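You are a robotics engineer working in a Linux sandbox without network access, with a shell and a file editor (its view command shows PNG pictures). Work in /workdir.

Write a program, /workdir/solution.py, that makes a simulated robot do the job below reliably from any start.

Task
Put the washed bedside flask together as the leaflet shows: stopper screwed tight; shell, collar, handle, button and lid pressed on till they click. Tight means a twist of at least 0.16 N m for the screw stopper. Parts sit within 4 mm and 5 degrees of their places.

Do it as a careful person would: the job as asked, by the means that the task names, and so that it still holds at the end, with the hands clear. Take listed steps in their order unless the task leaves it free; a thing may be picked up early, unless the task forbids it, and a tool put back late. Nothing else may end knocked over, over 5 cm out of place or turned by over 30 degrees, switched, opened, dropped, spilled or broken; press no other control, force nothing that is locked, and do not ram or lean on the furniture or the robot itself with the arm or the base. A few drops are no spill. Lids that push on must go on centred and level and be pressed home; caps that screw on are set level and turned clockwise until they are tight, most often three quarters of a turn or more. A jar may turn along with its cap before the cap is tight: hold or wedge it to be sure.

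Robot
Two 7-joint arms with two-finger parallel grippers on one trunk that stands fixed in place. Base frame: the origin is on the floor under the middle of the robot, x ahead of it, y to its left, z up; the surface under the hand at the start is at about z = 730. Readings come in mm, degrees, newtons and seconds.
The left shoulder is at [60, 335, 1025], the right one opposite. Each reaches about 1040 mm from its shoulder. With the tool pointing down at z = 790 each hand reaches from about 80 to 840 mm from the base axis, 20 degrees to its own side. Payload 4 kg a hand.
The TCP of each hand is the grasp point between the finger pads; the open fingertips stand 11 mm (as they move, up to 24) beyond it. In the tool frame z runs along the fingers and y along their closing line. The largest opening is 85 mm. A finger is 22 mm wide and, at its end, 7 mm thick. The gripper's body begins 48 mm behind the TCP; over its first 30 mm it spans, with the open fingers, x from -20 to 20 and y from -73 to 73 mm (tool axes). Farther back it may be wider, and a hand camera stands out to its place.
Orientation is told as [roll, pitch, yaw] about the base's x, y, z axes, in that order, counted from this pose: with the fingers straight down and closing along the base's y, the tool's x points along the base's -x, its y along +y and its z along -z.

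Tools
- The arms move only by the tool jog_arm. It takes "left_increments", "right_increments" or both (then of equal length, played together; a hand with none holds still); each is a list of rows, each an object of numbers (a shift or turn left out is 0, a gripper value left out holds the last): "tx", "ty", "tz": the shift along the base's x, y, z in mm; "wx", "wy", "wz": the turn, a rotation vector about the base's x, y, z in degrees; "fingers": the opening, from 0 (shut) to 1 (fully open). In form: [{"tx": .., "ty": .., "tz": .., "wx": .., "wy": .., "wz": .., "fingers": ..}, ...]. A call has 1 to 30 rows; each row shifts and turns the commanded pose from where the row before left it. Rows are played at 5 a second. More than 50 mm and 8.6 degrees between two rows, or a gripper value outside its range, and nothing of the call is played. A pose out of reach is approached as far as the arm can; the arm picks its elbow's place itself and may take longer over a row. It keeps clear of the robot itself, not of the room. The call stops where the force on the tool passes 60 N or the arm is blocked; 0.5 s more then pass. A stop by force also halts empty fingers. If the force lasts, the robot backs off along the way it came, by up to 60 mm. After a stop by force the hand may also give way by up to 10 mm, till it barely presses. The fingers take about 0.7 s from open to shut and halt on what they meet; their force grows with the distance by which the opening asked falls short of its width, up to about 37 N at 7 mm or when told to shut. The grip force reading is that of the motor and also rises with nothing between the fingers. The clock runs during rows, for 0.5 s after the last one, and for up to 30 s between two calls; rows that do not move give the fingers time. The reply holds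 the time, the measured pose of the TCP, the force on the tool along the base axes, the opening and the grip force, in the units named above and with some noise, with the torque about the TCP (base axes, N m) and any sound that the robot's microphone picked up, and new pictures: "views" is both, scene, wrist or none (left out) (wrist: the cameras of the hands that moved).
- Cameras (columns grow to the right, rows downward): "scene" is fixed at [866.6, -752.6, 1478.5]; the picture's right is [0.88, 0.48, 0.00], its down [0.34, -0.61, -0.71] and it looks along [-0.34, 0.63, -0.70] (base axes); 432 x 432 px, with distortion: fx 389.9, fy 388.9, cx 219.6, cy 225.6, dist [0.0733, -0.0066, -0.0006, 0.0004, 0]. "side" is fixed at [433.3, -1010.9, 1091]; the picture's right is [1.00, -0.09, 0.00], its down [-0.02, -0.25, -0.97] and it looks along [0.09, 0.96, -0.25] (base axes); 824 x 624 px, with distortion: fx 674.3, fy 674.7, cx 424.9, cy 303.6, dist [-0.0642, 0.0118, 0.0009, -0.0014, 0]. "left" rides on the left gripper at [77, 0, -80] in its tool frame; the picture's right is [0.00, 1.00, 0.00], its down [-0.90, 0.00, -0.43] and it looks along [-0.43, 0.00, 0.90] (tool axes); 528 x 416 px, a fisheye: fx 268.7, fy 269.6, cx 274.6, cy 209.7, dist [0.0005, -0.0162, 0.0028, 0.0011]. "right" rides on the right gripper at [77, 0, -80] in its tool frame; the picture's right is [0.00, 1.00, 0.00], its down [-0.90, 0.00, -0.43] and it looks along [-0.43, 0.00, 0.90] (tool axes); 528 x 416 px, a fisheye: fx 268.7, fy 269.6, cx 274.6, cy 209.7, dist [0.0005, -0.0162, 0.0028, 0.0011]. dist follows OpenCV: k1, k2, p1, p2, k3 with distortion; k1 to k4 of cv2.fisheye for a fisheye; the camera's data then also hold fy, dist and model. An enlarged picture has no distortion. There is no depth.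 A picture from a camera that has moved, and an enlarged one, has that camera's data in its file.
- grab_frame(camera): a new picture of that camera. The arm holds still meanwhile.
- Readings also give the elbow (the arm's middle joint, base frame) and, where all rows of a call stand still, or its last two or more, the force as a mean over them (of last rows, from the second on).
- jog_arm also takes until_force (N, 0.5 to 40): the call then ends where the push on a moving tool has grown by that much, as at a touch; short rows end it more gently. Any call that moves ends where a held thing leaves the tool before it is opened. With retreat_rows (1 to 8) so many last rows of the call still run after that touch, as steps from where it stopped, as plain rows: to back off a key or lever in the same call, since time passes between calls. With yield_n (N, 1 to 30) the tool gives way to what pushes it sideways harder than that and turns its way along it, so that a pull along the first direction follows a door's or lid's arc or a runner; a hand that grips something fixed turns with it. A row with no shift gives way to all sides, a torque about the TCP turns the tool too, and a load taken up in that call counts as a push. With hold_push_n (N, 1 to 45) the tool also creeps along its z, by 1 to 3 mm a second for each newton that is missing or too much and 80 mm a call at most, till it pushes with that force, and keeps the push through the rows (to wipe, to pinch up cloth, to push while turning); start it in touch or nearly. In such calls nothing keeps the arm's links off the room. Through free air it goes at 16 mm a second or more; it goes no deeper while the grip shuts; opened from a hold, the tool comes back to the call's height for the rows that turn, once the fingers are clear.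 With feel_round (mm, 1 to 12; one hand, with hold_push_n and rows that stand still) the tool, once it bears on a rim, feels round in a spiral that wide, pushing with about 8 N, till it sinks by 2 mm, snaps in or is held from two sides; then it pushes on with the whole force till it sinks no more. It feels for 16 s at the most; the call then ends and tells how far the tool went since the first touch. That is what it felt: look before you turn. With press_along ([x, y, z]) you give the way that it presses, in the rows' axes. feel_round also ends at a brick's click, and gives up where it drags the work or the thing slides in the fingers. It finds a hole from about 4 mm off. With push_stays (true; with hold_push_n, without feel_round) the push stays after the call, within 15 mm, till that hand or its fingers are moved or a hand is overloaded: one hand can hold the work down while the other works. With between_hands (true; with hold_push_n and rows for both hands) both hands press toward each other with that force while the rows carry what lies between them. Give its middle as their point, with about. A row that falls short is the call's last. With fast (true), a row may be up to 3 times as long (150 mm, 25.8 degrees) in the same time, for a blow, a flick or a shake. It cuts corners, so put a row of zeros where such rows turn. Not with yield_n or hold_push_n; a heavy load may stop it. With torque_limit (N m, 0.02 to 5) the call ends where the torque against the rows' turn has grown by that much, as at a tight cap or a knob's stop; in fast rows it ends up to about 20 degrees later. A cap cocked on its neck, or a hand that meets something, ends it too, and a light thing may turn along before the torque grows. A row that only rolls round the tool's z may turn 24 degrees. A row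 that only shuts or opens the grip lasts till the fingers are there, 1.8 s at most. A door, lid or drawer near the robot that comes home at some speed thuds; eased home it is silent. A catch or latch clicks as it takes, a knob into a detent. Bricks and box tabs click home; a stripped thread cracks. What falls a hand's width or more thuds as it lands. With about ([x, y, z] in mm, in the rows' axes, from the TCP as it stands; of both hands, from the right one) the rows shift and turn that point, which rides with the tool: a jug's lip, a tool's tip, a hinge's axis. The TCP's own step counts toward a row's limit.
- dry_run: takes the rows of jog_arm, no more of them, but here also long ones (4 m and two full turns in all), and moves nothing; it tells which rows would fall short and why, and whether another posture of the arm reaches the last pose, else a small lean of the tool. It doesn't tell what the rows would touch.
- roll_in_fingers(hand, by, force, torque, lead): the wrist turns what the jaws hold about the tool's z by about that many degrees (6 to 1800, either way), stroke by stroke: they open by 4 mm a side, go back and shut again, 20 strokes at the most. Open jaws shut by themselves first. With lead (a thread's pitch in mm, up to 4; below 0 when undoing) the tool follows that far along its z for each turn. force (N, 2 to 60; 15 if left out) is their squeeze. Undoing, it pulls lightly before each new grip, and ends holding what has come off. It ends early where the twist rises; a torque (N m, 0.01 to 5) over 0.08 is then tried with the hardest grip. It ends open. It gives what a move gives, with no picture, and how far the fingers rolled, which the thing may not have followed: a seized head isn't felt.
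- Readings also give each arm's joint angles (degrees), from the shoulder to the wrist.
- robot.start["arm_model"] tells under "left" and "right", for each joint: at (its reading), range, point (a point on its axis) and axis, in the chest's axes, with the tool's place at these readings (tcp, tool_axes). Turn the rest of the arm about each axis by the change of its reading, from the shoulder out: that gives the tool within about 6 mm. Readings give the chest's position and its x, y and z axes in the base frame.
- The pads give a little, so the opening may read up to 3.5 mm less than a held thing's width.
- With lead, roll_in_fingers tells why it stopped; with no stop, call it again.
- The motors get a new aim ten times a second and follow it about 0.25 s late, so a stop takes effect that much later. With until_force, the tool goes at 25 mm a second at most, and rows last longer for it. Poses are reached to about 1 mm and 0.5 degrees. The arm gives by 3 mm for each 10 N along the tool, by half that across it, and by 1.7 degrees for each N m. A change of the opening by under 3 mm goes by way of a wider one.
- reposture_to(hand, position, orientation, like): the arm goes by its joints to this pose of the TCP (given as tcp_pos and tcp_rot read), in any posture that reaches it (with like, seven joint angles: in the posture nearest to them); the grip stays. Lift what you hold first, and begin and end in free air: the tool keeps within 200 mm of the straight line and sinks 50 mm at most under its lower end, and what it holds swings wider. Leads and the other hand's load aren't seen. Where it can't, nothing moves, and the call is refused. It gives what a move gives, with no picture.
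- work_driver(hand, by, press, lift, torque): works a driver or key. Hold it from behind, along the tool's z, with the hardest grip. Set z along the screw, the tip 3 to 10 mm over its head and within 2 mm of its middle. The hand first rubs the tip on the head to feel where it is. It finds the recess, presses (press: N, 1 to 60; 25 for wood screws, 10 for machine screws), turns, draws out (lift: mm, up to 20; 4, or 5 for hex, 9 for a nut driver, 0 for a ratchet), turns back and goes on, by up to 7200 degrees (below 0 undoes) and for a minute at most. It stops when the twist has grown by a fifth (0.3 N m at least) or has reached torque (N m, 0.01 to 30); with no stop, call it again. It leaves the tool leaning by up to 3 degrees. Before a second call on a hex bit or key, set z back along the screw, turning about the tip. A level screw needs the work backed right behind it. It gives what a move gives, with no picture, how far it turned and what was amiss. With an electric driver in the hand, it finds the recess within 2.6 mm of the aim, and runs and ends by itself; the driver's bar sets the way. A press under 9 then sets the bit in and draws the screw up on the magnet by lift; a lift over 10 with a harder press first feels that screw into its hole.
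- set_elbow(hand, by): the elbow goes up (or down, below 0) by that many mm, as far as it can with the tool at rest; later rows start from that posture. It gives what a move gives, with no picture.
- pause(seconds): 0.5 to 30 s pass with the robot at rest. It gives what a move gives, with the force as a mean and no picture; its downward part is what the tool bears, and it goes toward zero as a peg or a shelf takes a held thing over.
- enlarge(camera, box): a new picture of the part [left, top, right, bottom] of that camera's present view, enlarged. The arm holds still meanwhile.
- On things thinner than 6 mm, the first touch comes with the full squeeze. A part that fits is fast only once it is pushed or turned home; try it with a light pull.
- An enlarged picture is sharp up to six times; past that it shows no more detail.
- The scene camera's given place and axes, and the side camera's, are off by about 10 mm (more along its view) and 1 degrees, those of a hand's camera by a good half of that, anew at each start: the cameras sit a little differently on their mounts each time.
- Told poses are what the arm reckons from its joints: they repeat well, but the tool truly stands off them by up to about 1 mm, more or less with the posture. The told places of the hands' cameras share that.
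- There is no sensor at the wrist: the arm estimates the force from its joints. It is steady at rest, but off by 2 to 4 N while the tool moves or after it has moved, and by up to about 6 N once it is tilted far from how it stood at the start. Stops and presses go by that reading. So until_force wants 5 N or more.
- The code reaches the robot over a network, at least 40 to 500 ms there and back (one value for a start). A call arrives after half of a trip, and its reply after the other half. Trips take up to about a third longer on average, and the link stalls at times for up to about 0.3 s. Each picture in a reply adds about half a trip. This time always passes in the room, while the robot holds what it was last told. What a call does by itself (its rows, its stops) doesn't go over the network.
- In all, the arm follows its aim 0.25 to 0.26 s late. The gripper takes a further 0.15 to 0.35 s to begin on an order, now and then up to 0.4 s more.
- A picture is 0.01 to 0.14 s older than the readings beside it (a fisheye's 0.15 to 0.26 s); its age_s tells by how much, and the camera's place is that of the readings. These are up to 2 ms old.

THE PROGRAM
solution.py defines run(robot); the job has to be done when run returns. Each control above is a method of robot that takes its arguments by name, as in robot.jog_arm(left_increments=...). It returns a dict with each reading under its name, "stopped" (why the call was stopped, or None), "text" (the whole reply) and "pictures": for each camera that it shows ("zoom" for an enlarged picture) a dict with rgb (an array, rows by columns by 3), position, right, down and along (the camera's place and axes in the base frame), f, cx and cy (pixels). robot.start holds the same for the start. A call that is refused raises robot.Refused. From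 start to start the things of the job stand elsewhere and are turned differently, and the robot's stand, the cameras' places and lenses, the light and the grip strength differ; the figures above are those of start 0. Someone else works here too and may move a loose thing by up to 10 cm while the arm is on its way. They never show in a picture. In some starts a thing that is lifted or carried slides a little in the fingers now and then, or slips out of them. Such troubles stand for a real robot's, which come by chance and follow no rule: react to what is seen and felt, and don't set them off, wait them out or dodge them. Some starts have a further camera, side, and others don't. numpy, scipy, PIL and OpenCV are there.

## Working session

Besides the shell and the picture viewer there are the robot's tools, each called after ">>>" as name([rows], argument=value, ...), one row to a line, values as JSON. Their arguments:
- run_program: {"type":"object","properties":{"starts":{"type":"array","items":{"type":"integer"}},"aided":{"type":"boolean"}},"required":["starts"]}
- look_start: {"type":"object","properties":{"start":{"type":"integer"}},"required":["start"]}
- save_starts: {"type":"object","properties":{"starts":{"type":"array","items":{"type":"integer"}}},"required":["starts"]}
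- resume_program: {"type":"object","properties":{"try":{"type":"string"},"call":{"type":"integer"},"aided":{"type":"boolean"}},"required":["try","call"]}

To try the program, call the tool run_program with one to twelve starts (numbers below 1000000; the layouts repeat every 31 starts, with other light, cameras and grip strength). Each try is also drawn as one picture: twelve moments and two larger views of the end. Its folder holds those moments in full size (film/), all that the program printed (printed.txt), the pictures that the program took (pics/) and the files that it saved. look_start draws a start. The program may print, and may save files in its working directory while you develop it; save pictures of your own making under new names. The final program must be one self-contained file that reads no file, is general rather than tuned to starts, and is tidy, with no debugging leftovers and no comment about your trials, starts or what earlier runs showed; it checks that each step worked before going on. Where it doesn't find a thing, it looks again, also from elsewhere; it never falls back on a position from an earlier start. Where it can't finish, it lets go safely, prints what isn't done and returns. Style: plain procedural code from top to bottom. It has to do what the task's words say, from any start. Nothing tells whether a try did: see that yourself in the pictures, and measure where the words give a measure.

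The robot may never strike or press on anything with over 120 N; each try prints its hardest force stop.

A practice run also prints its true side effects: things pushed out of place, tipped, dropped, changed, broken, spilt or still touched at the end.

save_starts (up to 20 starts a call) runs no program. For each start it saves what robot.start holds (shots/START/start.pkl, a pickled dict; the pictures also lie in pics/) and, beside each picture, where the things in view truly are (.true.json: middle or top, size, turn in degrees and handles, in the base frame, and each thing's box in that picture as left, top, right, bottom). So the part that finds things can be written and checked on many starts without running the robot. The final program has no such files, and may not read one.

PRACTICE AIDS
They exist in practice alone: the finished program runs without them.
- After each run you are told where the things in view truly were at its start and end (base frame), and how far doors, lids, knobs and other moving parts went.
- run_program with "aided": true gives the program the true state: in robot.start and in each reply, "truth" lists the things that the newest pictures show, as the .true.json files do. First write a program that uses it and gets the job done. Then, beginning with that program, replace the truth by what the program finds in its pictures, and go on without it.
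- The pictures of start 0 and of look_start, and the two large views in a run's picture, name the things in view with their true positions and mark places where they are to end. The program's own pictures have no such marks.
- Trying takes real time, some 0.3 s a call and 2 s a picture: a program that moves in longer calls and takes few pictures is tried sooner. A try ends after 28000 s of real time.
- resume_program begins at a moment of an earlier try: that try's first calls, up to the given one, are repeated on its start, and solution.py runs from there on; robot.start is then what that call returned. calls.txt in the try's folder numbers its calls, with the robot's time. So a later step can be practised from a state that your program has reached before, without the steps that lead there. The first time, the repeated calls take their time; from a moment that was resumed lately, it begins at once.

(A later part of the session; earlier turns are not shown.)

```bash
cd /workdir && wc -l src/*.py && ls runs | tail -20
```

```text
   29 src/a_head.py
   67 src/b_shapes.py
  121 src/c_geom.py
  191 src/d_vision.py
   85 src/e_motion.py
  179 src/f_survey.py
  241 src/g_plan.py
  173 src/h_travel.py
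  265 src/i_job.py
 1351 total
015_start5
015_start8
015_start9
016_start0
016_start29
016_start5
017_start29
018_start29
019_start29
020_start29
021_start29
022_start29
023_start0
023_start1
023_start2
023_start3
023_start4
023_start5
023_start6
023_start7
```

```bash
cd /workdir && cat src/a_head.py src/b_shapes.py src/c_geom.py src/d_vision.py
```

```text
"""Puts the bedside flask together with two arms and their hand cameras.

Lengths are in mm and angles in degrees. Poses are 4 x 4 matrices in the base frame. A part's own
frame lies in the middle of its underside, with z up.
"""
import functools
import itertools
import re

import cv2
import numpy as np
from scipy import ndimage
from scipy.spatial.transform import Rotation

TABLE = 730.0
SIDES = {"left": 1, "right": -1}
SHOULDERS = {hand: np.array([60.0, 335 * side, 1025]) for hand, side in SIDES.items()}
PARKING = {hand: np.array([450.0, 450 * side, 1060]) for hand, side in SIDES.items()}
UPPER_ARM, FOREARM, TOOL_LENGTH = 421.0, 314.0, 310.0
DOWN = np.diag([-1.0, 1.0, -1.0, 1.0])

# The stretch of table that is searched: its corner, and its tiles with their side and search step.
CORNER, TILES, TILE, STEP = np.array([130.0, -680.0, TABLE]), (6, 8), 160, 4
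# Where the left hand looks over the table from: x, y, z, spin and tilt. The right hand mirrors it.
OUTLOOKS = [(460, 60, 1120, -145, 0), (600, 140, 1090, -95, 20), (480, -30, 1110, -35, 15),
            (620, 120, 1090, 25, 20), (560, 330, 1110, 90, 0)]

state = {}

# Outlines of the round parts: (radius, height, 1 where that corner shows as an edge, 2 if only from near).
PROFILES = {
    "foot": [(0, 0, 0), (38.8, 0, 1), (38.9, 12, 1), (32.5, 12, 0), (33.2, 19, 0), (31, 23, 1),
             (23.3, 23, 1), (21.6, 21, 0), (21.6, 11.5, 1), (0, 11.5, 0)],
    "cushion": [(7, 0, 0), (19.5, 0, 0), (20.9, 2, 1), (20.6, 23.5, 1), (9.9, 24, 1), (7, 19, 0), (7, 0, 0)],
    "shell": [(35, 0, 0), (35.8, 0, 1), (35.8, 150, 1), (34.8, 150, 1), (35, 0, 0)],
    "liner": [(0, 0, 0), (25, 0, 0), (31.7, 10.5, 1), (31.8, 113, 0), (26, 120.5, 1), (18.3, 120.5, 0),
              (18.3, 162.6, 2), (16, 162.6, 1), (16, 120, 0), (0, 10, 0)],
    "spacer": [(20, 0, 0), (32, 0, 0), (32.7, 1.2, 1), (32.7, 6.1, 1), (25.7, 6.1, 1), (25.7, 18.6, 0),
               (25.1, 19.5, 1), (19.9, 19.5, 1), (20, 0, 0)],
    "seal": [(19.5, 0, 0), (22.8, 0, 1), (22.8, 13, 0), (21.8, 14.5, 1), (15.7, 14.5, 1), (15.7, 11, 0),
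             (19.5, 0, 0)],
    "collar": [(37, 0, 0), (38.8, 0, 1), (39.2, 24, 0), (28.5, 44, 0), (28.8, 63.6, 1), (24.9, 63.6, 1),
               (23.5, 62, 0), (23.5, 55.6, 0), (16.4, 55.6, 1), (15.3, 48, 0), (37, 20, 0), (37, 0, 0)],
    "strainer": [(0, 0, 0), (13, 0, 0), (14.6, 2.3, 1), (14.6, 50, 0), (18.8, 50, 1), (18.8, 66, 0),
                 (17.6, 67.6, 1), (12.8, 67.6, 1), (12.8, 2, 0), (0, 2, 0)],
    "stopper": [(20, 0, 0), (22, 0, 0), (22.9, 1.4, 1), (22.9, 32, 0), (21.8, 34, 1), (9, 34, 1),
                (7.5, 22, 0), (0, 22, 0)],
    "button": [(0, 0, 0), (6.3, 0, 0), (7.1, 1, 1), (7.1, 9.6, 0), (10.8, 9.6, 1), (10.8, 20, 0),
               (9.1, 22, 1), (0, 22, 0)],
    "lid": [(25, 0, 0), (28.9, 0, 1), (29, 44.7, 1), (27, 47, 1), (18.4, 47, 2), (16, 47, 2), (0, 47, 0)],
}
# Square features: lowest and highest x, y, z.
BOXES = {
    "handle": [(-20.8, -8.8, 107, 25.1, 8.8, 115.6), (14.6, -8.7, 9, 24.9, 8.7, 107),
               (-24.3, -8.8, 1.5, 25.1, 8.8, 9), (-20.6, -6, 89, -12.6, 6, 107)],
    "collar": [(38.8, -9.4, 8.8, 53.8, 9.4, 29.8)],
}
# Further edges, each also mirrored in y: the collar's spout and socket, and the pads of the open fingers.
LINES = {
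    "collar": [(-27, 10.7, 63.6, -46, 5.6, 63.6), (-28, 8, 63.6, -45.5, 3.2, 63.6),
               (40.6, 7.8, 29.8, 52.1, 7.8, 29.8), (40.6, 0, 29.8, 40.6, 7.8, 29.8),
               (52.1, 0, 29.8, 52.1, 7.8, 29.8)],
    "fingers": [(9.2, 45.4, -25.6, 9.2, 45.4, 9.7), (9.2, 50.9, -25.6, 9.2, 50.9, 9.7),
                (9.2, 42.6, 9.7, 9.2, 50.9, 9.7), (9.2, 45.4, -25.6, 9.2, 50.9, -25.6),
                (9.2, 42.6, 9.7, -10.2, 42.6, 9.7), (-10.2, 42.6, 9.7, -10.2, 42.6, -25.6)],
}
# Upright cylinders that enclose each part: middle along x, radius, bottom, top.
SOLIDS = {
    "foot": [(0, 39, 0, 23)], "cushion": [(0, 21, 0, 24)], "shell": [(0, 36, 0, 150)],
    "liner": [(0, 32, 0, 120), (0, 18.5, 0, 162.6)], "spacer": [(0, 33, 0, 6), (0, 26, 0, 19.5)],
    "seal": [(0, 23, 0, 14.5)], "collar": [(0, 39.5, 0, 33), (46, 11, 9, 30), (-37, 10, 45, 63.6), (0, 29, 0, 63.6)],
    "handle": [(-16, 11, 0, 116), (0, 11, 0, 116), (16, 11, 0, 116.5)], "strainer": [(0, 19, 0, 67.6)],
    "stopper": [(0, 23, 0, 34)], "button": [(0, 11, 0, 22)], "lid": [(0, 29, 0, 47)],
}
PARTS = list(SOLIDS)
HEIGHTS = {name: solids[-1][3] for name, solids in SOLIDS.items()}
RADII = {name: max(abs(x) + radius for x, radius, _, _ in solids) for name, solids in SOLIDS.items()}

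# How each part is gripped: its width there, how far the fingertips go below its top, and the squeeze.
GRIPS = {
    "foot": (66, 9, 66), "cushion": (42, 10, 5), "shell": (71.5, 30, 12), "liner": (37, 26, 12),
    "spacer": (51.5, 10, 6), "seal": (45.5, 12, 3), "collar": (57.6, 15, 58), "handle": (17.6, 8.5, 18),
    "strainer": (37.6, 8, 38), "stopper": (45.8, 17, 46), "button": (21.6, 9, 22), "lid": (58, 25, 58),
}
# Height of each part's underside in the finished flask, and the part that it is lined up with.
SEATS = {
    "cushion": (12, "foot"), "shell": (12, "foot"), "liner": (36, "shell"), "spacer": (156.7, "liner"),
    "seal": (187.5, "liner"), "collar": (152, "shell"), "handle": (75.5, "collar"), "strainer": (158.3, "collar"),
    "stopper": (208.5, "collar"), "button": (232.3, "stopper"), "lid": (216, "button"),
}
# The hardest push, in newtons, for each part that has to click.
CLICK_FORCES = {"shell": 18, "collar": 16, "handle": 9, "button": 14, "lid": 22}
HANDLE_OFFSET, THREAD_DEPTH, THREAD_PITCH, TWIST = 62.9, 6.0, 4.0, 0.3
FORK_RADIUS, FORK_OPENING, FORK_RUN = 84.0, 30.0, 55.0
CARRY_HEIGHT, REGRIP_COST = 185.0, 2.0


# ---------------------------------------------------------------- geometry

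def frame(position=(0, 0, 0), turn=(0, 0, 0)):
    """The pose with this position and rotation vector."""
    pose = np.eye(4)
    pose[:3, :3] = cv2.Rodrigues(np.radians(np.array(turn, float)))[0]
    pose[:3, 3] = position
    return pose


def apply(pose, points):
    return np.asarray(points, float) @ pose[:3, :3].T + pose[:3, 3]


def inverse(pose):
    return np.linalg.inv(pose)


def turn_of(rotation):
    return Rotation.from_matrix(rotation[:3, :3]).as_rotvec(degrees=True)


def unit(vectors):
    return vectors / (np.linalg.norm(vectors, axis=-1, keepdims=True) + 1e-12)


def heading(vector):
    return np.degrees(np.arctan2(vector[1], vector[0]))


def wrap(angle):
    return (angle + 180) % 360 - 180


def line_points(a, b, spacing):
    """Points along a line, with their direction."""
    count = max(2, int(np.linalg.norm(b - a) / spacing))
    points = a + (np.arange(count)[:, None] + 0.5) / count * (b - a)
    return np.hstack([points, np.tile(unit(b - a), (count, 1))])


def box_corners(box):
    return np.array(list(itertools.product(*zip(box[:3], box[3:]))), float)


@functools.cache
def box_lines(box, spacing):
    corners = box_corners(box)
    return np.vstack([line_points(corners[i], corners[i | bit], spacing)
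                      for i in range(8) for bit in (1, 2, 4) if not i & bit])


def hidden(name, points, eye):
    """Tells which points the part hides from the eye, all in the part's frame."""
    ray = unit(eye - points)
    blocked = np.zeros(len(points), bool)
    profile = PROFILES.get(name, [])
    for (r0, z0, _), (r1, z1, _) in zip(profile, profile[1:]):
        if abs(z1 - z0) < 1e-6:
            t = (z0 - points[:, 2]) / (ray[:, 2] + 1e-9)
            r = np.hypot(*(points + t[:, None] * ray).T[:2])
            blocked |= (t > 1.2) & ((r - r0) * (r - r1) < 0)
            continue
        slope = (r1 - r0) / (z1 - z0)
        radius = r0 + slope * (points[:, 2] - z0)
        a = (ray[:, :2] ** 2).sum(1) - (slope * ray[:, 2]) ** 2 + 1e-12
        b = (ray[:, :2] * points[:, :2]).sum(1) - radius * slope * ray[:, 2]
        root = b * b - a * ((points[:, :2] ** 2).sum(1) - radius ** 2)
        for sign in (-1, 1):
            t = (-b + sign * np.sqrt(np.abs(root))) / a
            z = points[:, 2] + t * ray[:, 2]
            blocked |= (root > 0) & (t > 1.2) & ((z - z0) * (z - z1) < 0)
    for box in BOXES.get(name, []):
        t = (np.reshape(box, (2, 1, 3)) - points) / (ray + 1e-9)
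        blocked |= t.max(0).min(1) > np.maximum(t.min(0).max(1), 0) + 0.3
    return blocked


def outline(name, eye, near=True):
    """Rows of point and direction on the edges that the eye sees, in the part's frame."""
    spacing = 2.0 if near else 3.0
    rows = [box_lines(box, spacing) for box in BOXES.get(name, [])]
    for line, side in itertools.product(LINES.get(name, []), (-1, 1)):
        rows.append(line_points(*np.reshape(line, (2, 3)) * [1.0, side, 1.0], spacing))
    profile = PROFILES.get(name, [])
    for r, z, sharp in profile:
        if 0 < sharp <= 1 + near:
            angle = np.linspace(0, 2 * np.pi, int(2 * np.pi * r / spacing), endpoint=False)
            c, s = np.cos(angle), np.sin(angle)
            rows.append(np.column_stack([r * c, r * s, z + 0 * c, -s, c, 0 * c]))
    for (r0, z0, _), (r1, z1, _) in zip(profile, profile[1:]):
        if z1 - z0 > 3:
            cosine = (r0 + (r1 - r0) * (eye[2] - z0) / (z1 - z0)) / (np.hypot(*eye[:2]) + 1e-9)
            for sign in (-1, 1) if abs(cosine) < 1 else ():
                angle = np.arctan2(eye[1], eye[0]) + sign * np.arccos(cosine)
                c, s = np.cos(angle), np.sin(angle)
                rows.append(line_points(np.array([r0 * c, r0 * s, z0]), np.array([r1 * c, r1 * s, z1]), spacing))
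    rows = np.vstack(rows)
    return rows[~hidden(name, rows[:, :3], eye)]


def gap_to(name, pose, points):
    """Distances of the points from the part."""
    x, y, z = np.moveaxis(apply(inverse(pose), points), -1, 0)
    return np.min([np.hypot((np.hypot(x - middle, y) - radius).clip(0), np.maximum(z - top, bottom - z).clip(0))
                   for middle, radius, bottom, top in SOLIDS[name]], 0)


@functools.cache
def hull_points(name):
    """Points on the outside of the part, in its own frame."""
    return np.array([(middle + radius * np.cos(angle), radius * np.sin(angle), z)
                     for middle, radius, bottom, top in SOLIDS[name]
                     for z in np.linspace(bottom, top, 2 + int((top - bottom) / 40))
                     for angle in np.linspace(0, 2 * np.pi, 4 + int(radius / 3), endpoint=False)])


def middle_of(name, pose):
    return apply(pose, [0, 0, HEIGHTS[name] / 2])


# ---------------------------------------------------------------- pictures

def camera_pose(view):
    return view["told"] @ state["mount"][view["hand"]]


def project(view, points, camera=None):
    """Pixels of base-frame points."""
    local = apply(inverse(camera_pose(view) if camera is None else camera), points)
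    lens = view["lens"]
    if lens.get("model") == "fisheye":
        off_axis = np.hypot(local[..., 0], local[..., 1]) + 1e-9
        angle = np.arctan2(off_axis, local[..., 2])
        scale = angle * np.polyval([*lens["dist"][::-1], 1], np.minimum(angle, 1.3) ** 2) / off_axis
    else:
        scale = 1 / np.maximum(local[..., 2], 1.0)
    return np.stack([lens["cx"] + lens["f"] * scale * local[..., 0],
                     lens["cy"] + lens.get("fy", lens["f"]) * scale * local[..., 1]], -1) - 0.5


def sample(image, pixels):
    """Values of the image at a list or a grid of pixels; zero outside."""
    grid = np.ascontiguousarray(pixels if pixels.ndim == 3 else pixels[None], np.float32)
    values = cv2.remap(image, grid, None, cv2.INTER_LINEAR)
    return values if pixels.ndim == 3 else values[0]


def finger_reach(opening):
    """How far the fingertips stand beyond the TCP."""
    return np.sqrt(57.15 ** 2 - (opening / 2 - 5.5) ** 2) - 32.6


def finger_links(opening):
    """Points on the outside of each link of the two fingers, in the tool's frame."""
    tip, half, share = finger_reach(opening), opening / 2, opening / 85
    inner, outer = (half + 7.5, tip - 44.5), (half + 25.5, tip - 51)
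    knuckle = (55.5 + 7 * np.sqrt(abs(share)), -63.5 - 24 * share)
    links = [((half + 3.7, tip - 3.7), (half + 3.7, tip - 36), 11, 3.7), ((half + 7, tip - 11), inner, 11, 6),
             (inner, outer, 13.5, 6), (outer, knuckle, 13.5, 6), (inner, (13, -77), 19.5, 6),
             (knuckle, (30, -84), 13.5, 6), ((0, -79), (22, -79), 22, 20)]
    pieces = []
    for (start, end, wide, thick), side in itertools.product(links, (-1, 1)):
        corners = box_corners([-1, -1, -1, 1, 1, 1]) * [wide, thick, thick]
        centres = np.linspace([0, *start], [0, *end], 4) * [1, side, 1]
        pieces.append((centres[:, None] + corners).reshape(-1, 3))
    return pieces


def make_view(hand, picture, tool, opening):
    """A picture with its camera and a mask of the pixels that the hand leaves free."""
    told = frame(picture["position"], turn_of(np.column_stack([picture[k] for k in ("right", "down", "along")])))
    rgb = np.asarray(picture["rgb"], np.float32)
    free = np.zeros(rgb.shape[:2], np.float32)
    view = {"hand": hand, "told": told, "tool": tool, "opening": opening, "lens": picture,
            "log": np.log(rgb + 20), "free": free, "fields": {}}
    free[4:-4, 4:-4] = 1
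    if picture.get("model") == "fisheye":
        rows, columns = np.indices(free.shape)
        free[np.hypot(columns - picture["cx"], rows - picture["cy"]) > picture["f"]] = 0
    for points in finger_links(opening):
        pixels = np.clip(project(view, apply(tool, points)), -9000, 9000).astype(np.int32)
        cv2.fillConvexPoly(free, cv2.convexHull(pixels), 0)
    return view


def edge_field(image, blur, free):
    """Edge directions at twice their angle, near length 1 on an edge and near 0 on plain ground."""
    smooth = cv2.GaussianBlur(image, (0, 0), blur)
    gx, gy = cv2.Sobel(smooth, -1, 1, 0), cv2.Sobel(smooth, -1, 0, 1)
    ones = np.ones((1, 3), np.float32)
    a, b = cv2.transform(gx * gx - gy * gy, ones), cv2.transform(2 * gx * gy, ones)
    size = cv2.magnitude(a, b)
    floor = 6 * np.median(size[::4, ::4][free[::4, ::4] > 0.9]) + 1e-4
    weight = free / (size + floor + 0.7 * cv2.GaussianBlur(size, (0, 0), 2 * blur))
    return cv2.merge([a * weight, b * weight])


def view_field(view, blur):
    blur = 2 ** (round(2 * np.log2(np.clip(blur, 0.8, 8))) / 2)
    if blur not in view["fields"]:
        view["fields"][blur] = edge_field(view["log"], blur, view["free"])
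    return view["fields"][blur]


def pixels_per_mm(view, point):
    return view["lens"]["f"] / np.linalg.norm(point - view["told"][:3, 3])


def seen_edges(view, name, pose, others=(), masked=True):
    """Points of the part's edges that show in the view, with their pixels and normals in it."""
    eye, scale = camera_pose(view)[:3, 3], pixels_per_mm(view, pose[:3, 3])
    rows = outline(name, apply(inverse(pose), eye), scale > 1.5)
    points = apply(pose, rows[:, :3])
    pixels = project(view, points)
    along = project(view, apply(pose, rows[:, :3] + 0.1 * rows[:, 3:])) - pixels
    keep = np.linalg.norm(along, axis=1) > 0.025 * scale
    if masked:
        keep &= sample(view["free"], pixels) > 0.9
    for other, place in others:
        keep &= ~hidden(other, apply(inverse(place), points), apply(inverse(place), eye))
    return points[keep], pixels[keep], unit(along[keep]) @ [[0, 1], [-1, 0]]


def doubled(normals):
    return np.column_stack([normals[:, 0] ** 2 - normals[:, 1] ** 2, 2 * normals[:, 0] * normals[:, 1]])


def find_edges(view, pixels, normals, reach):
    """Offsets along the normals to the likeliest edge within about reach pixels, and their weights."""
    blurs = [1.0] if view["lens"].get("model") == "fisheye" else [1.0, 2.0]
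    steps = np.arange(-np.ceil(2 * reach) - 3, np.ceil(2 * reach) + 3.1, 0.5)
    line = pixels[:, None] + steps[:, None] * normals[:, None]
    across = normals[:, None] @ [[0, 1], [-1, 0]]
    values = sum(sample(view["log"], line + k * across) for k in range(-2 * len(blurs), 2 * len(blurs) + 1))
    slope = np.linalg.norm(ndimage.gaussian_filter1d(values, 1.6, axis=1, order=1), axis=2)
    agree = np.max([(sample(view_field(view, blur), line[:, 1:-1]) * doubled(normals)[:, None]).sum(2)
                    for blur in blurs], 0).clip(0)
    before, middle, after = slope[:, :-2], slope[:, 1:-1], slope[:, 2:]
    merit = (middle > before) * (middle >= after) * agree * middle ** 0.3 * np.exp(-0.5 * (steps[1:-1] / reach) ** 2)
    best = np.arange(len(pixels)), merit.argmax(1)
    fine = 0.25 * (after - before)[best] / np.maximum((2 * middle - before - after)[best], 1e-9)
    return steps[1:-1][best[1]] + fine.clip(-0.5, 0.5), agree[best] * (merit[best] > 0)


def level_grid(reach, step):
    ticks = np.arange(-reach, reach + step / 2, step)
    return np.array(list(itertools.product(ticks, ticks, [0.0])))


def edge_match(view, name, pose, shifts, step, others=(), most=150):
    """For each shift of the pose: how well the part's edges match the view, and their share in sight."""
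    points, pixels, normals = seen_edges(view, name, pose, others, masked=False)
    if len(points) < 8:
        return np.zeros((2, len(shifts)))
    chosen = np.unique(np.linspace(0, len(points) - 1, most).astype(int))
    points, middle = points[chosen], points.mean(0)
    centres = project(view, middle + shifts)
    spokes = [project(view, points + axis) - project(view, middle + axis) for axis in np.eye(4, 3)]
    slopes = np.stack([spoke - spokes[3] for spoke in spokes[:3]], 1).astype(np.float32)
    grid = shifts.astype(np.float32) @ slopes + centres.astype(np.float32) + spokes[3][:, None].astype(np.float32)
    field = sample(view_field(view, 0.6 * step * pixels_per_mm(view, middle)), grid)
    match = (field @ doubled(normals[chosen])[:, :, None].astype(np.float32)).mean(0)[:, 0]
    return np.stack([match, sample(view["free"], grid[::4]).mean(0)])


def slide_search(views, name, pose, shifts, step, others=()):
    """The best of the shifted poses, and its score."""
    match, in_sight = sum(edge_match(view, name, pose, shifts, step, others) for view in views)
    score = match / (in_sight + 0.3)
    return frame(shifts[score.argmax()]) @ pose, score.max()


def moved(pose, twist, centre):
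    """The pose shifted by twist[:3] and turned about the centre by twist[3:]."""
    return frame(centre + twist[:3], twist[3:]) @ frame(-centre) @ pose


def solve_robustly(jacobian, offsets, weights, spread, prior):
    step = np.zeros(jacobian.shape[1])
    for _ in range(4):
        weight = weights / (1 + ((offsets - jacobian @ step) / spread) ** 2) ** 2
        step = np.linalg.solve(jacobian.T @ (jacobian * weight[:, None]) + np.diag(prior),
                               jacobian.T @ (weight * offsets))
    return step


def refine(views, name, pose, freedoms, centre=None, others=(), reaches=(1.5, 1.0, 0.6, 0.4, 0.4)):
    """Fits the pose to the edges along the given twists; also gives the share of edges found."""
    freedoms, share = np.array(freedoms, float), 0.0
    centre = pose[:3, 3].copy() if centre is None else centre
    for reach in reaches:
        rows = []
        for view in views:
            points, pixels, normals = seen_edges(view, name, pose, others)
            if len(points) < 8:
                continue
            scale = pixels_per_mm(view, points.mean(0))
            window = max(reach * scale, 1.0)
            offsets, weights = find_edges(view, pixels, normals, window)
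            columns = [10 * ((project(view, apply(moved(np.eye(4), 0.1 * twist, centre), points)) - pixels)
                             * normals).sum(1) for twist in freedoms]
            rows.append(np.column_stack([*np.divide(columns, window), offsets / window, weights]))
        if not rows:
            return pose, 0.0
        rows = np.vstack(rows)
        step = solve_robustly(rows[:, :-2], rows[:, -2], rows[:, -1], 1.2, np.full(len(freedoms), 0.1))
        pose = moved(pose, step @ freedoms, centre)
        share = np.sum((np.abs(rows[:, -2] - rows[:, :-2] @ step) < 0.9) & (rows[:, -1] > 0.25)) / (len(rows) + 10)
    return pose, share
```

```bash
cd /workdir && cat src/e_motion.py src/f_survey.py
```

```text
# ---------------------------------------------------------------- moving the arms

def call(control, **arguments):
    """Calls the robot, and keeps its newest readings and the sounds that it heard."""
    reply = getattr(state["robot"], control)(**arguments)
    if "left_tcp_pos" in reply:
        state["readings"] = reply
    for line in reply["text"].splitlines():
        if line.startswith("heard"):
            state["sounds"] += re.findall(r"snap|click|pop|crack|thud", line)
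            state["popped"] |= "pop" in line
    return reply


def reading(hand, name):
    return np.array(state["readings"][f"{hand}_{name}"], float)


def tool_pose(hand):
    turn = Rotation.from_euler("xyz", reading(hand, "tcp_rot"), degrees=True)
    return frame(reading(hand, "tcp_pos"), turn.as_rotvec(degrees=True)) @ DOWN


def hand_pose(position, yaw, tilt=0):
    """A tool pose whose fingers point down, swung by tilt toward the camera's side."""
    return frame(position, (0, 0, yaw)) @ frame(turn=(0, tilt, 0)) @ DOWN


def bearing(hand, position):
    return heading(position[:2] - SHOULDERS[hand][:2])


def lean_and_spin(hand, pose):
    """The tool's swing away from straight down, and its yaw counted from the middle of the wrist's range."""
    lean = unit(np.cross([0, 0, -1], pose[:3, 2])) * np.degrees(np.arccos(np.clip(-pose[2, 2], -1, 1)))
    yaw = heading(-(frame(turn=-lean) @ pose)[:, 0])
    return lean, wrap(yaw - bearing(hand, pose[:3, 3]) - 180)


def way(hand, start, end, pace=45.0):
    """Poses from start to end, a row apart, that never wind the wrist through its stop."""
    (lean0, spin0), (lean1, spin1) = lean_and_spin(hand, start), lean_and_spin(hand, end)
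    yaw0, yaw1 = spin0 + bearing(hand, start[:3, 3]) + 180, spin1 + bearing(hand, end[:3, 3]) + 180
    shift, swing = end[:3, 3] - start[:3, 3], np.linalg.norm(lean1 - lean0)
    angle = np.sqrt(swing ** 2 + (yaw1 - yaw0) ** 2 + swing * abs(yaw1 - yaw0))
    count = int(max(np.linalg.norm(shift) / pace, angle / 8)) + 1
    return [frame(start[:3, 3] + t * shift, lean0 + t * (lean1 - lean0)) @ hand_pose((0, 0, 0), yaw0 + t * (yaw1 - yaw0))
            for t in np.arange(1, count + 1) / count]


def aimed_pose(hand):
    """The pose that the arm aims at. It rounds its aim, so only part of a small miss is a true one."""
    aim, tool = state["aim"].get(hand, tool_pose(hand)), tool_pose(hand)
    miss, rounding = np.array([*(tool - aim)[:3, 3], *turn_of(tool @ inverse(aim))]), np.repeat([0.5, 0.25], 3)
    return moved(aim, miss - np.clip(0.7 * miss, -rounding, rounding), aim[:3, 3])


def play(hand, poses, opening=None, rest=0, **options):
    """Leads the tool through the poses, and gives the reason if it was stopped."""
    aim, rows = aimed_pose(hand), []
    for pose in poses:
        step = np.round([*(pose - aim)[:3, 3], *turn_of(pose @ inverse(aim))], 1)
        rows.append(dict(zip(("tx", "ty", "tz", "wx", "wy", "wz"), step.tolist())))
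        aim = moved(aim, step, aim[:3, 3])
    state["aim"][hand] = aim
    rows += [{"tx": 0.0} for _ in range(rest)]
    if opening is not None:
        rows[0]["fingers"] = float(np.clip(opening / 85, 0, 1))
    for first in range(0, len(rows), 30):
        stopped = call("jog_arm", **{f"{hand}_increments": rows[first:first + 30]}, **options)["stopped"]
        if stopped:
            return stopped
    return None


def nudge(hand, height):
    """Shifts the arm's aim up or down, and gives the force with which the tool then presses down."""
    call("jog_arm", **{f"{hand}_increments": [{"tz": float(height)}]})
    return reading(hand, "contact_force")[2]


def move(hand, pose, pace=45.0, **options):
    return play(hand, way(hand, tool_pose(hand), pose, pace), **options)


# ---------------------------------------------------------------- finding things on the table

def table_match(view, name, rest):
    """Maps of edge match and share in sight over the table, for a part that rests in this way."""
    tile = level_grid((TILE - STEP) / 2, STEP)
    size = TILE // STEP
    maps = np.zeros((2, TILES[0] * size, TILES[1] * size), np.float32)
    light = view["log"].mean(2) * view["free"]
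    dimmest = np.percentile(light, 90) - 0.6
    for i, j in np.ndindex(*TILES):
        pose = frame(CORNER + [(i + 0.5) * TILE, (j + 0.5) * TILE, 0]) @ rest
        if np.mean(sample(light, project(view, pose[:3, 3] + tile[::17])) > dimmest) > 0.08:
            maps[:, i * size:(i + 1) * size, j * size:(j + 1) * size] = edge_match(
                view, name, pose, tile, STEP, most=60).reshape(2, size, size)
    return maps


def likely_places(views, name, rest, slack=0, count=4):
    """The best matching poses on the table; slack is how far the views may disagree."""
    match, in_sight = sum(ndimage.maximum_filter(table_match(view, name, rest), 2 * (slack // STEP) + 1, axes=(1, 2))
                          for view in views)
    score = ndimage.gaussian_filter(match / (in_sight + 1.0), 0.4)
    peaks = np.argwhere((score == ndimage.maximum_filter(score, 11)) & (score > 0))
    peaks = peaks[np.argsort(-score[tuple(peaks.T)])[:count]]
    return [(score[i, j], frame(CORNER + [(i + 0.5) * STEP, (j + 0.5) * STEP, 0]) @ rest) for i, j in peaks]


def adjust_mounts(sightings, places, reach, search=0):
    """One step of fitting the cameras' mounts and the parts' places together.

    A sighting is a view and a part's name, or a view and the finger pads. With search, each part is
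    first looked for that far around its place."""
    columns = {key: 6 * index for index, key in enumerate([*SIDES, *places])}
    rows = []
    for view, name in sightings:
        pose = found = places.get(name, view["tool"])
        if search and name in places:
            found, score = slide_search([view], name, pose, level_grid(search, 2), 2)
            if score < 0.12:
                continue
        points, pixels, normals = seen_edges(view, name, found)
        if len(points) < 8:
            continue
        scale = pixels_per_mm(view, points.mean(0))
        offsets, weights = find_edges(view, pixels, normals, max(min(reach, 1.5) * scale, 1.0))
        points += pose[:3, 3] - found[:3, 3]
        expected = project(view, points)
        jacobian = np.zeros((len(points), 6 * len(columns)))
        for index, twist in enumerate(0.1 * np.eye(6)):
            camera = camera_pose(view) @ frame(twist[:3], twist[3:])
            jacobian[:, columns[view["hand"]] + index] = ((project(view, points, camera) - expected) * normals).sum(1)
            if name in places and index in table_freedoms(name):
                shifted = project(view, apply(moved(np.eye(4), twist, pose[:3, 3]), points))
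                jacobian[:, columns[name] + index] = ((shifted - expected) * normals).sum(1)
        offsets += ((pixels - expected) * normals).sum(1)
        window = max(reach * scale, 0.7)
        rows.append(np.column_stack([10 * jacobian / window, offsets / window, weights]))
    rows = np.vstack(rows)
    step = solve_robustly(rows[:, :-2], rows[:, -2], rows[:, -1], 1.2, np.full(6 * len(columns), 0.02 / reach ** 2))
    for key, first in columns.items():
        twist = step[first:first + 6]
        if key in SIDES:
            state["mount"][key] = state["mount"][key] @ frame(twist[:3], twist[3:])
        else:
            places[key] = moved(places[key], twist, places[key][:3, 3])


def table_freedoms(name):
    return [0, 1, 5] if name in BOXES else [0, 1]


def unmasked(view):
    return {**view, "free": np.ones_like(view["free"]), "fields": {}}


def centre_on_fingers(views):
    """Shifts the camera's mount so that it sees its own open fingers where they are."""
    hand, ticks = views[0]["hand"], np.arange(-21, 21.1, 1.4)
    shifts = np.array(list(itertools.product(ticks, repeat=3)))
    match = sum(edge_match(unmasked(view), "fingers", view["tool"], shifts @ camera_pose(view)[:3, :3].T, 1.4)[0]
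                for view in views)
    state["mount"][hand] = state["mount"][hand] @ frame(-shifts[match.argmax()])


def table_fits(views, name, rests, slack=0, count=6):
    """Fitted poses of the part on the table with their shares of edges found, the best first."""
    peaks = [peak for rest in rests for peak in likely_places(views, name, rest, slack, count)]
    fits = []
    for _, pose in sorted(peaks, key=lambda peak: -peak[0])[:count]:
        if name == "collar" and len(rests) == 1:
            turned = [pose @ frame(turn=(0, 0, yaw)) for yaw in range(0, 360, 8)]
            pose = max((slide_search(views, name, each, level_grid(2, 2), 3) for each in turned), key=lambda e: e[1])[0]
        pose, share = refine(views, name, pose, np.eye(6)[table_freedoms(name)], reaches=(3, 2, 1.5, 1))
        in_sight = sum(edge_match(view, name, pose, np.zeros((1, 3)), STEP)[1, 0] for view in views)
        in_reach = min(np.linalg.norm((pose[:3, 3] - shoulder)[:2]) for shoulder in SHOULDERS.values()) < 940
        fits.append((pose, share * in_sight / (in_sight + 1.5) * (1 if in_reach else 0.5)))
    return sorted(fits, key=lambda fit: -fit[1])


def standing(name):
    return [frame(turn=(0, 0, yaw)) for yaw in range(0, 360, 20 if name == "handle" else 360)]


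def unoccupied(name, pose, places):
    return all(gap_to(other, place, middle_of(name, pose)) > 10 for other, place in places.items() if other != name)


def find_parts(views):
    """Calibrates the hand cameras on the plainest parts, then finds the others."""
    fingers = [(unmasked(view), "fingers") for view in views if view["opening"] > 84]
    places = {name: table_fits(views, name, standing(name), STEP, 1)[0][0] for name in ("foot", "shell", "collar", "strainer")}
    for reach, search in ((5, 8), (2, 4), (1.2, 0)):
        adjust_mounts([*itertools.product(views, places), *fingers], places, reach, search)
    fits = [(share, name, pose) for name in PARTS if name not in places
            for pose, share in table_fits(views, name, standing(name), count=10)]
    fits += [(share, name, pose) for name in places for pose, share in table_fits(views, name, standing(name), count=2)]
    places = {}
    for share, name, pose in sorted(fits, key=lambda fit: -fit[0]):
        if name not in places and unoccupied(name, pose, places):
            places[name] = pose
    for reach in (1.5, 1.0, 0.7, 0.5):
        adjust_mounts([*itertools.product(views, places), *fingers], places, reach)
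    return places


def agreed_edges(views):
    """Points in the room at which several views see the same edge, with the weight of each."""
    ground = np.dstack([*np.indices(np.multiply(TILES, TILE // STEP)) * STEP, np.zeros(np.multiply(TILES, TILE // STEP))])
    images = [cv2.GaussianBlur(view["log"], (0, 0), 0.8) for view in views]
    found = []
    for height in range(0, 310, 6):
        points = ground + CORNER + [0, 0, height]
        total, power, count = 0, 0, 0
        for view, image in zip(views, images):
            pixels = project(view, points)
            free, level = cv2.erode(sample(view["free"], pixels), np.ones((5, 5))), sample(image, pixels)
            slope = np.dstack([cv2.Sobel(level, -1, 1, 0), cv2.Sobel(level, -1, 0, 1)])
            size = np.einsum("ijk,ijk->ij", slope, slope)
            total = total + slope * (free / np.sqrt(size + 0.3))[..., None]
            power, count = power + free * size / (size + 0.3), count + free
        pairs = cv2.blur(np.einsum("ijk,ijk->ij", total, total) - power, (3, 3))
        agreed = (pairs > 0.55 * count * (count - 1) + 1.2) & (cv2.erode(count, np.ones((3, 3))) > 2.5)
        found.append(np.column_stack([points[agreed], pairs[agreed] / count[agreed] ** 1.6]))
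    return np.vstack(found)


def find_obstacles(views, places):
    """A map of how high other things than the parts stand on the table."""
    edges = agreed_edges(views)
    points, weights = edges[:, :3], edges[:, 3]
    votes = np.zeros(len(points))
    for view in views:
        pixels = project(view, points)
        seen = ndimage.map_coordinates(view["free"], pixels.T[::-1], order=0) > 0
        cells = tuple(pixels[seen].round().astype(int).T[::-1])
        best = np.zeros(view["free"].shape)
        np.maximum.at(best, cells, weights[seen])
        votes[seen] += np.where(weights[seen] > 0.92 * ndimage.maximum_filter(best, 3)[cells], 1, -1.5)
    keep = (votes > 0) & (points[:, 2] > TABLE + 10) & (points[:, 0] > 240)
    for name, pose in places.items():
        keep &= gap_to(name, pose, points) > np.where(points[:, 2] > TABLE + 25, 16, 35)
    heights = np.zeros(np.multiply(TILES, TILE // STEP))
    np.maximum.at(heights, tuple(((points[keep] - CORNER)[:, :2] // STEP).astype(int).T), points[keep, 2] - TABLE)
    clusters = ndimage.label(ndimage.binary_dilation(heights, iterations=2))[0]
    return heights * (np.bincount(clusters.ravel(), heights.ravel() > 0) >= 14)[clusters]


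def map_room(heights, places):
    """Keeps the stretch of table that the parts span, and the distance from all else for each point."""
    stands = np.float32([pose[:2, 3] for pose in places.values()])
    state["table"] = cv2.convexHull(stands)
    known = np.vstack([stands, *[[SHOULDERS[hand][:2], PARKING[hand][:2]] for hand in SIDES]])
    inside = cv2.fillConvexPoly(np.zeros(heights.shape, np.uint8),
                                cv2.convexHull(np.int32((known - CORNER[:2])[:, ::-1] / STEP)), 1)
    heights = np.where(STEP * ndimage.distance_transform_edt(1 - inside) > 160, 1000, ndimage.grey_closing(heights, 5))
    empty = np.arange(100) * STEP >= heights[..., None]
    state["room"] = (STEP * ndimage.distance_transform_edt(empty) - STEP).astype(np.float32)
```

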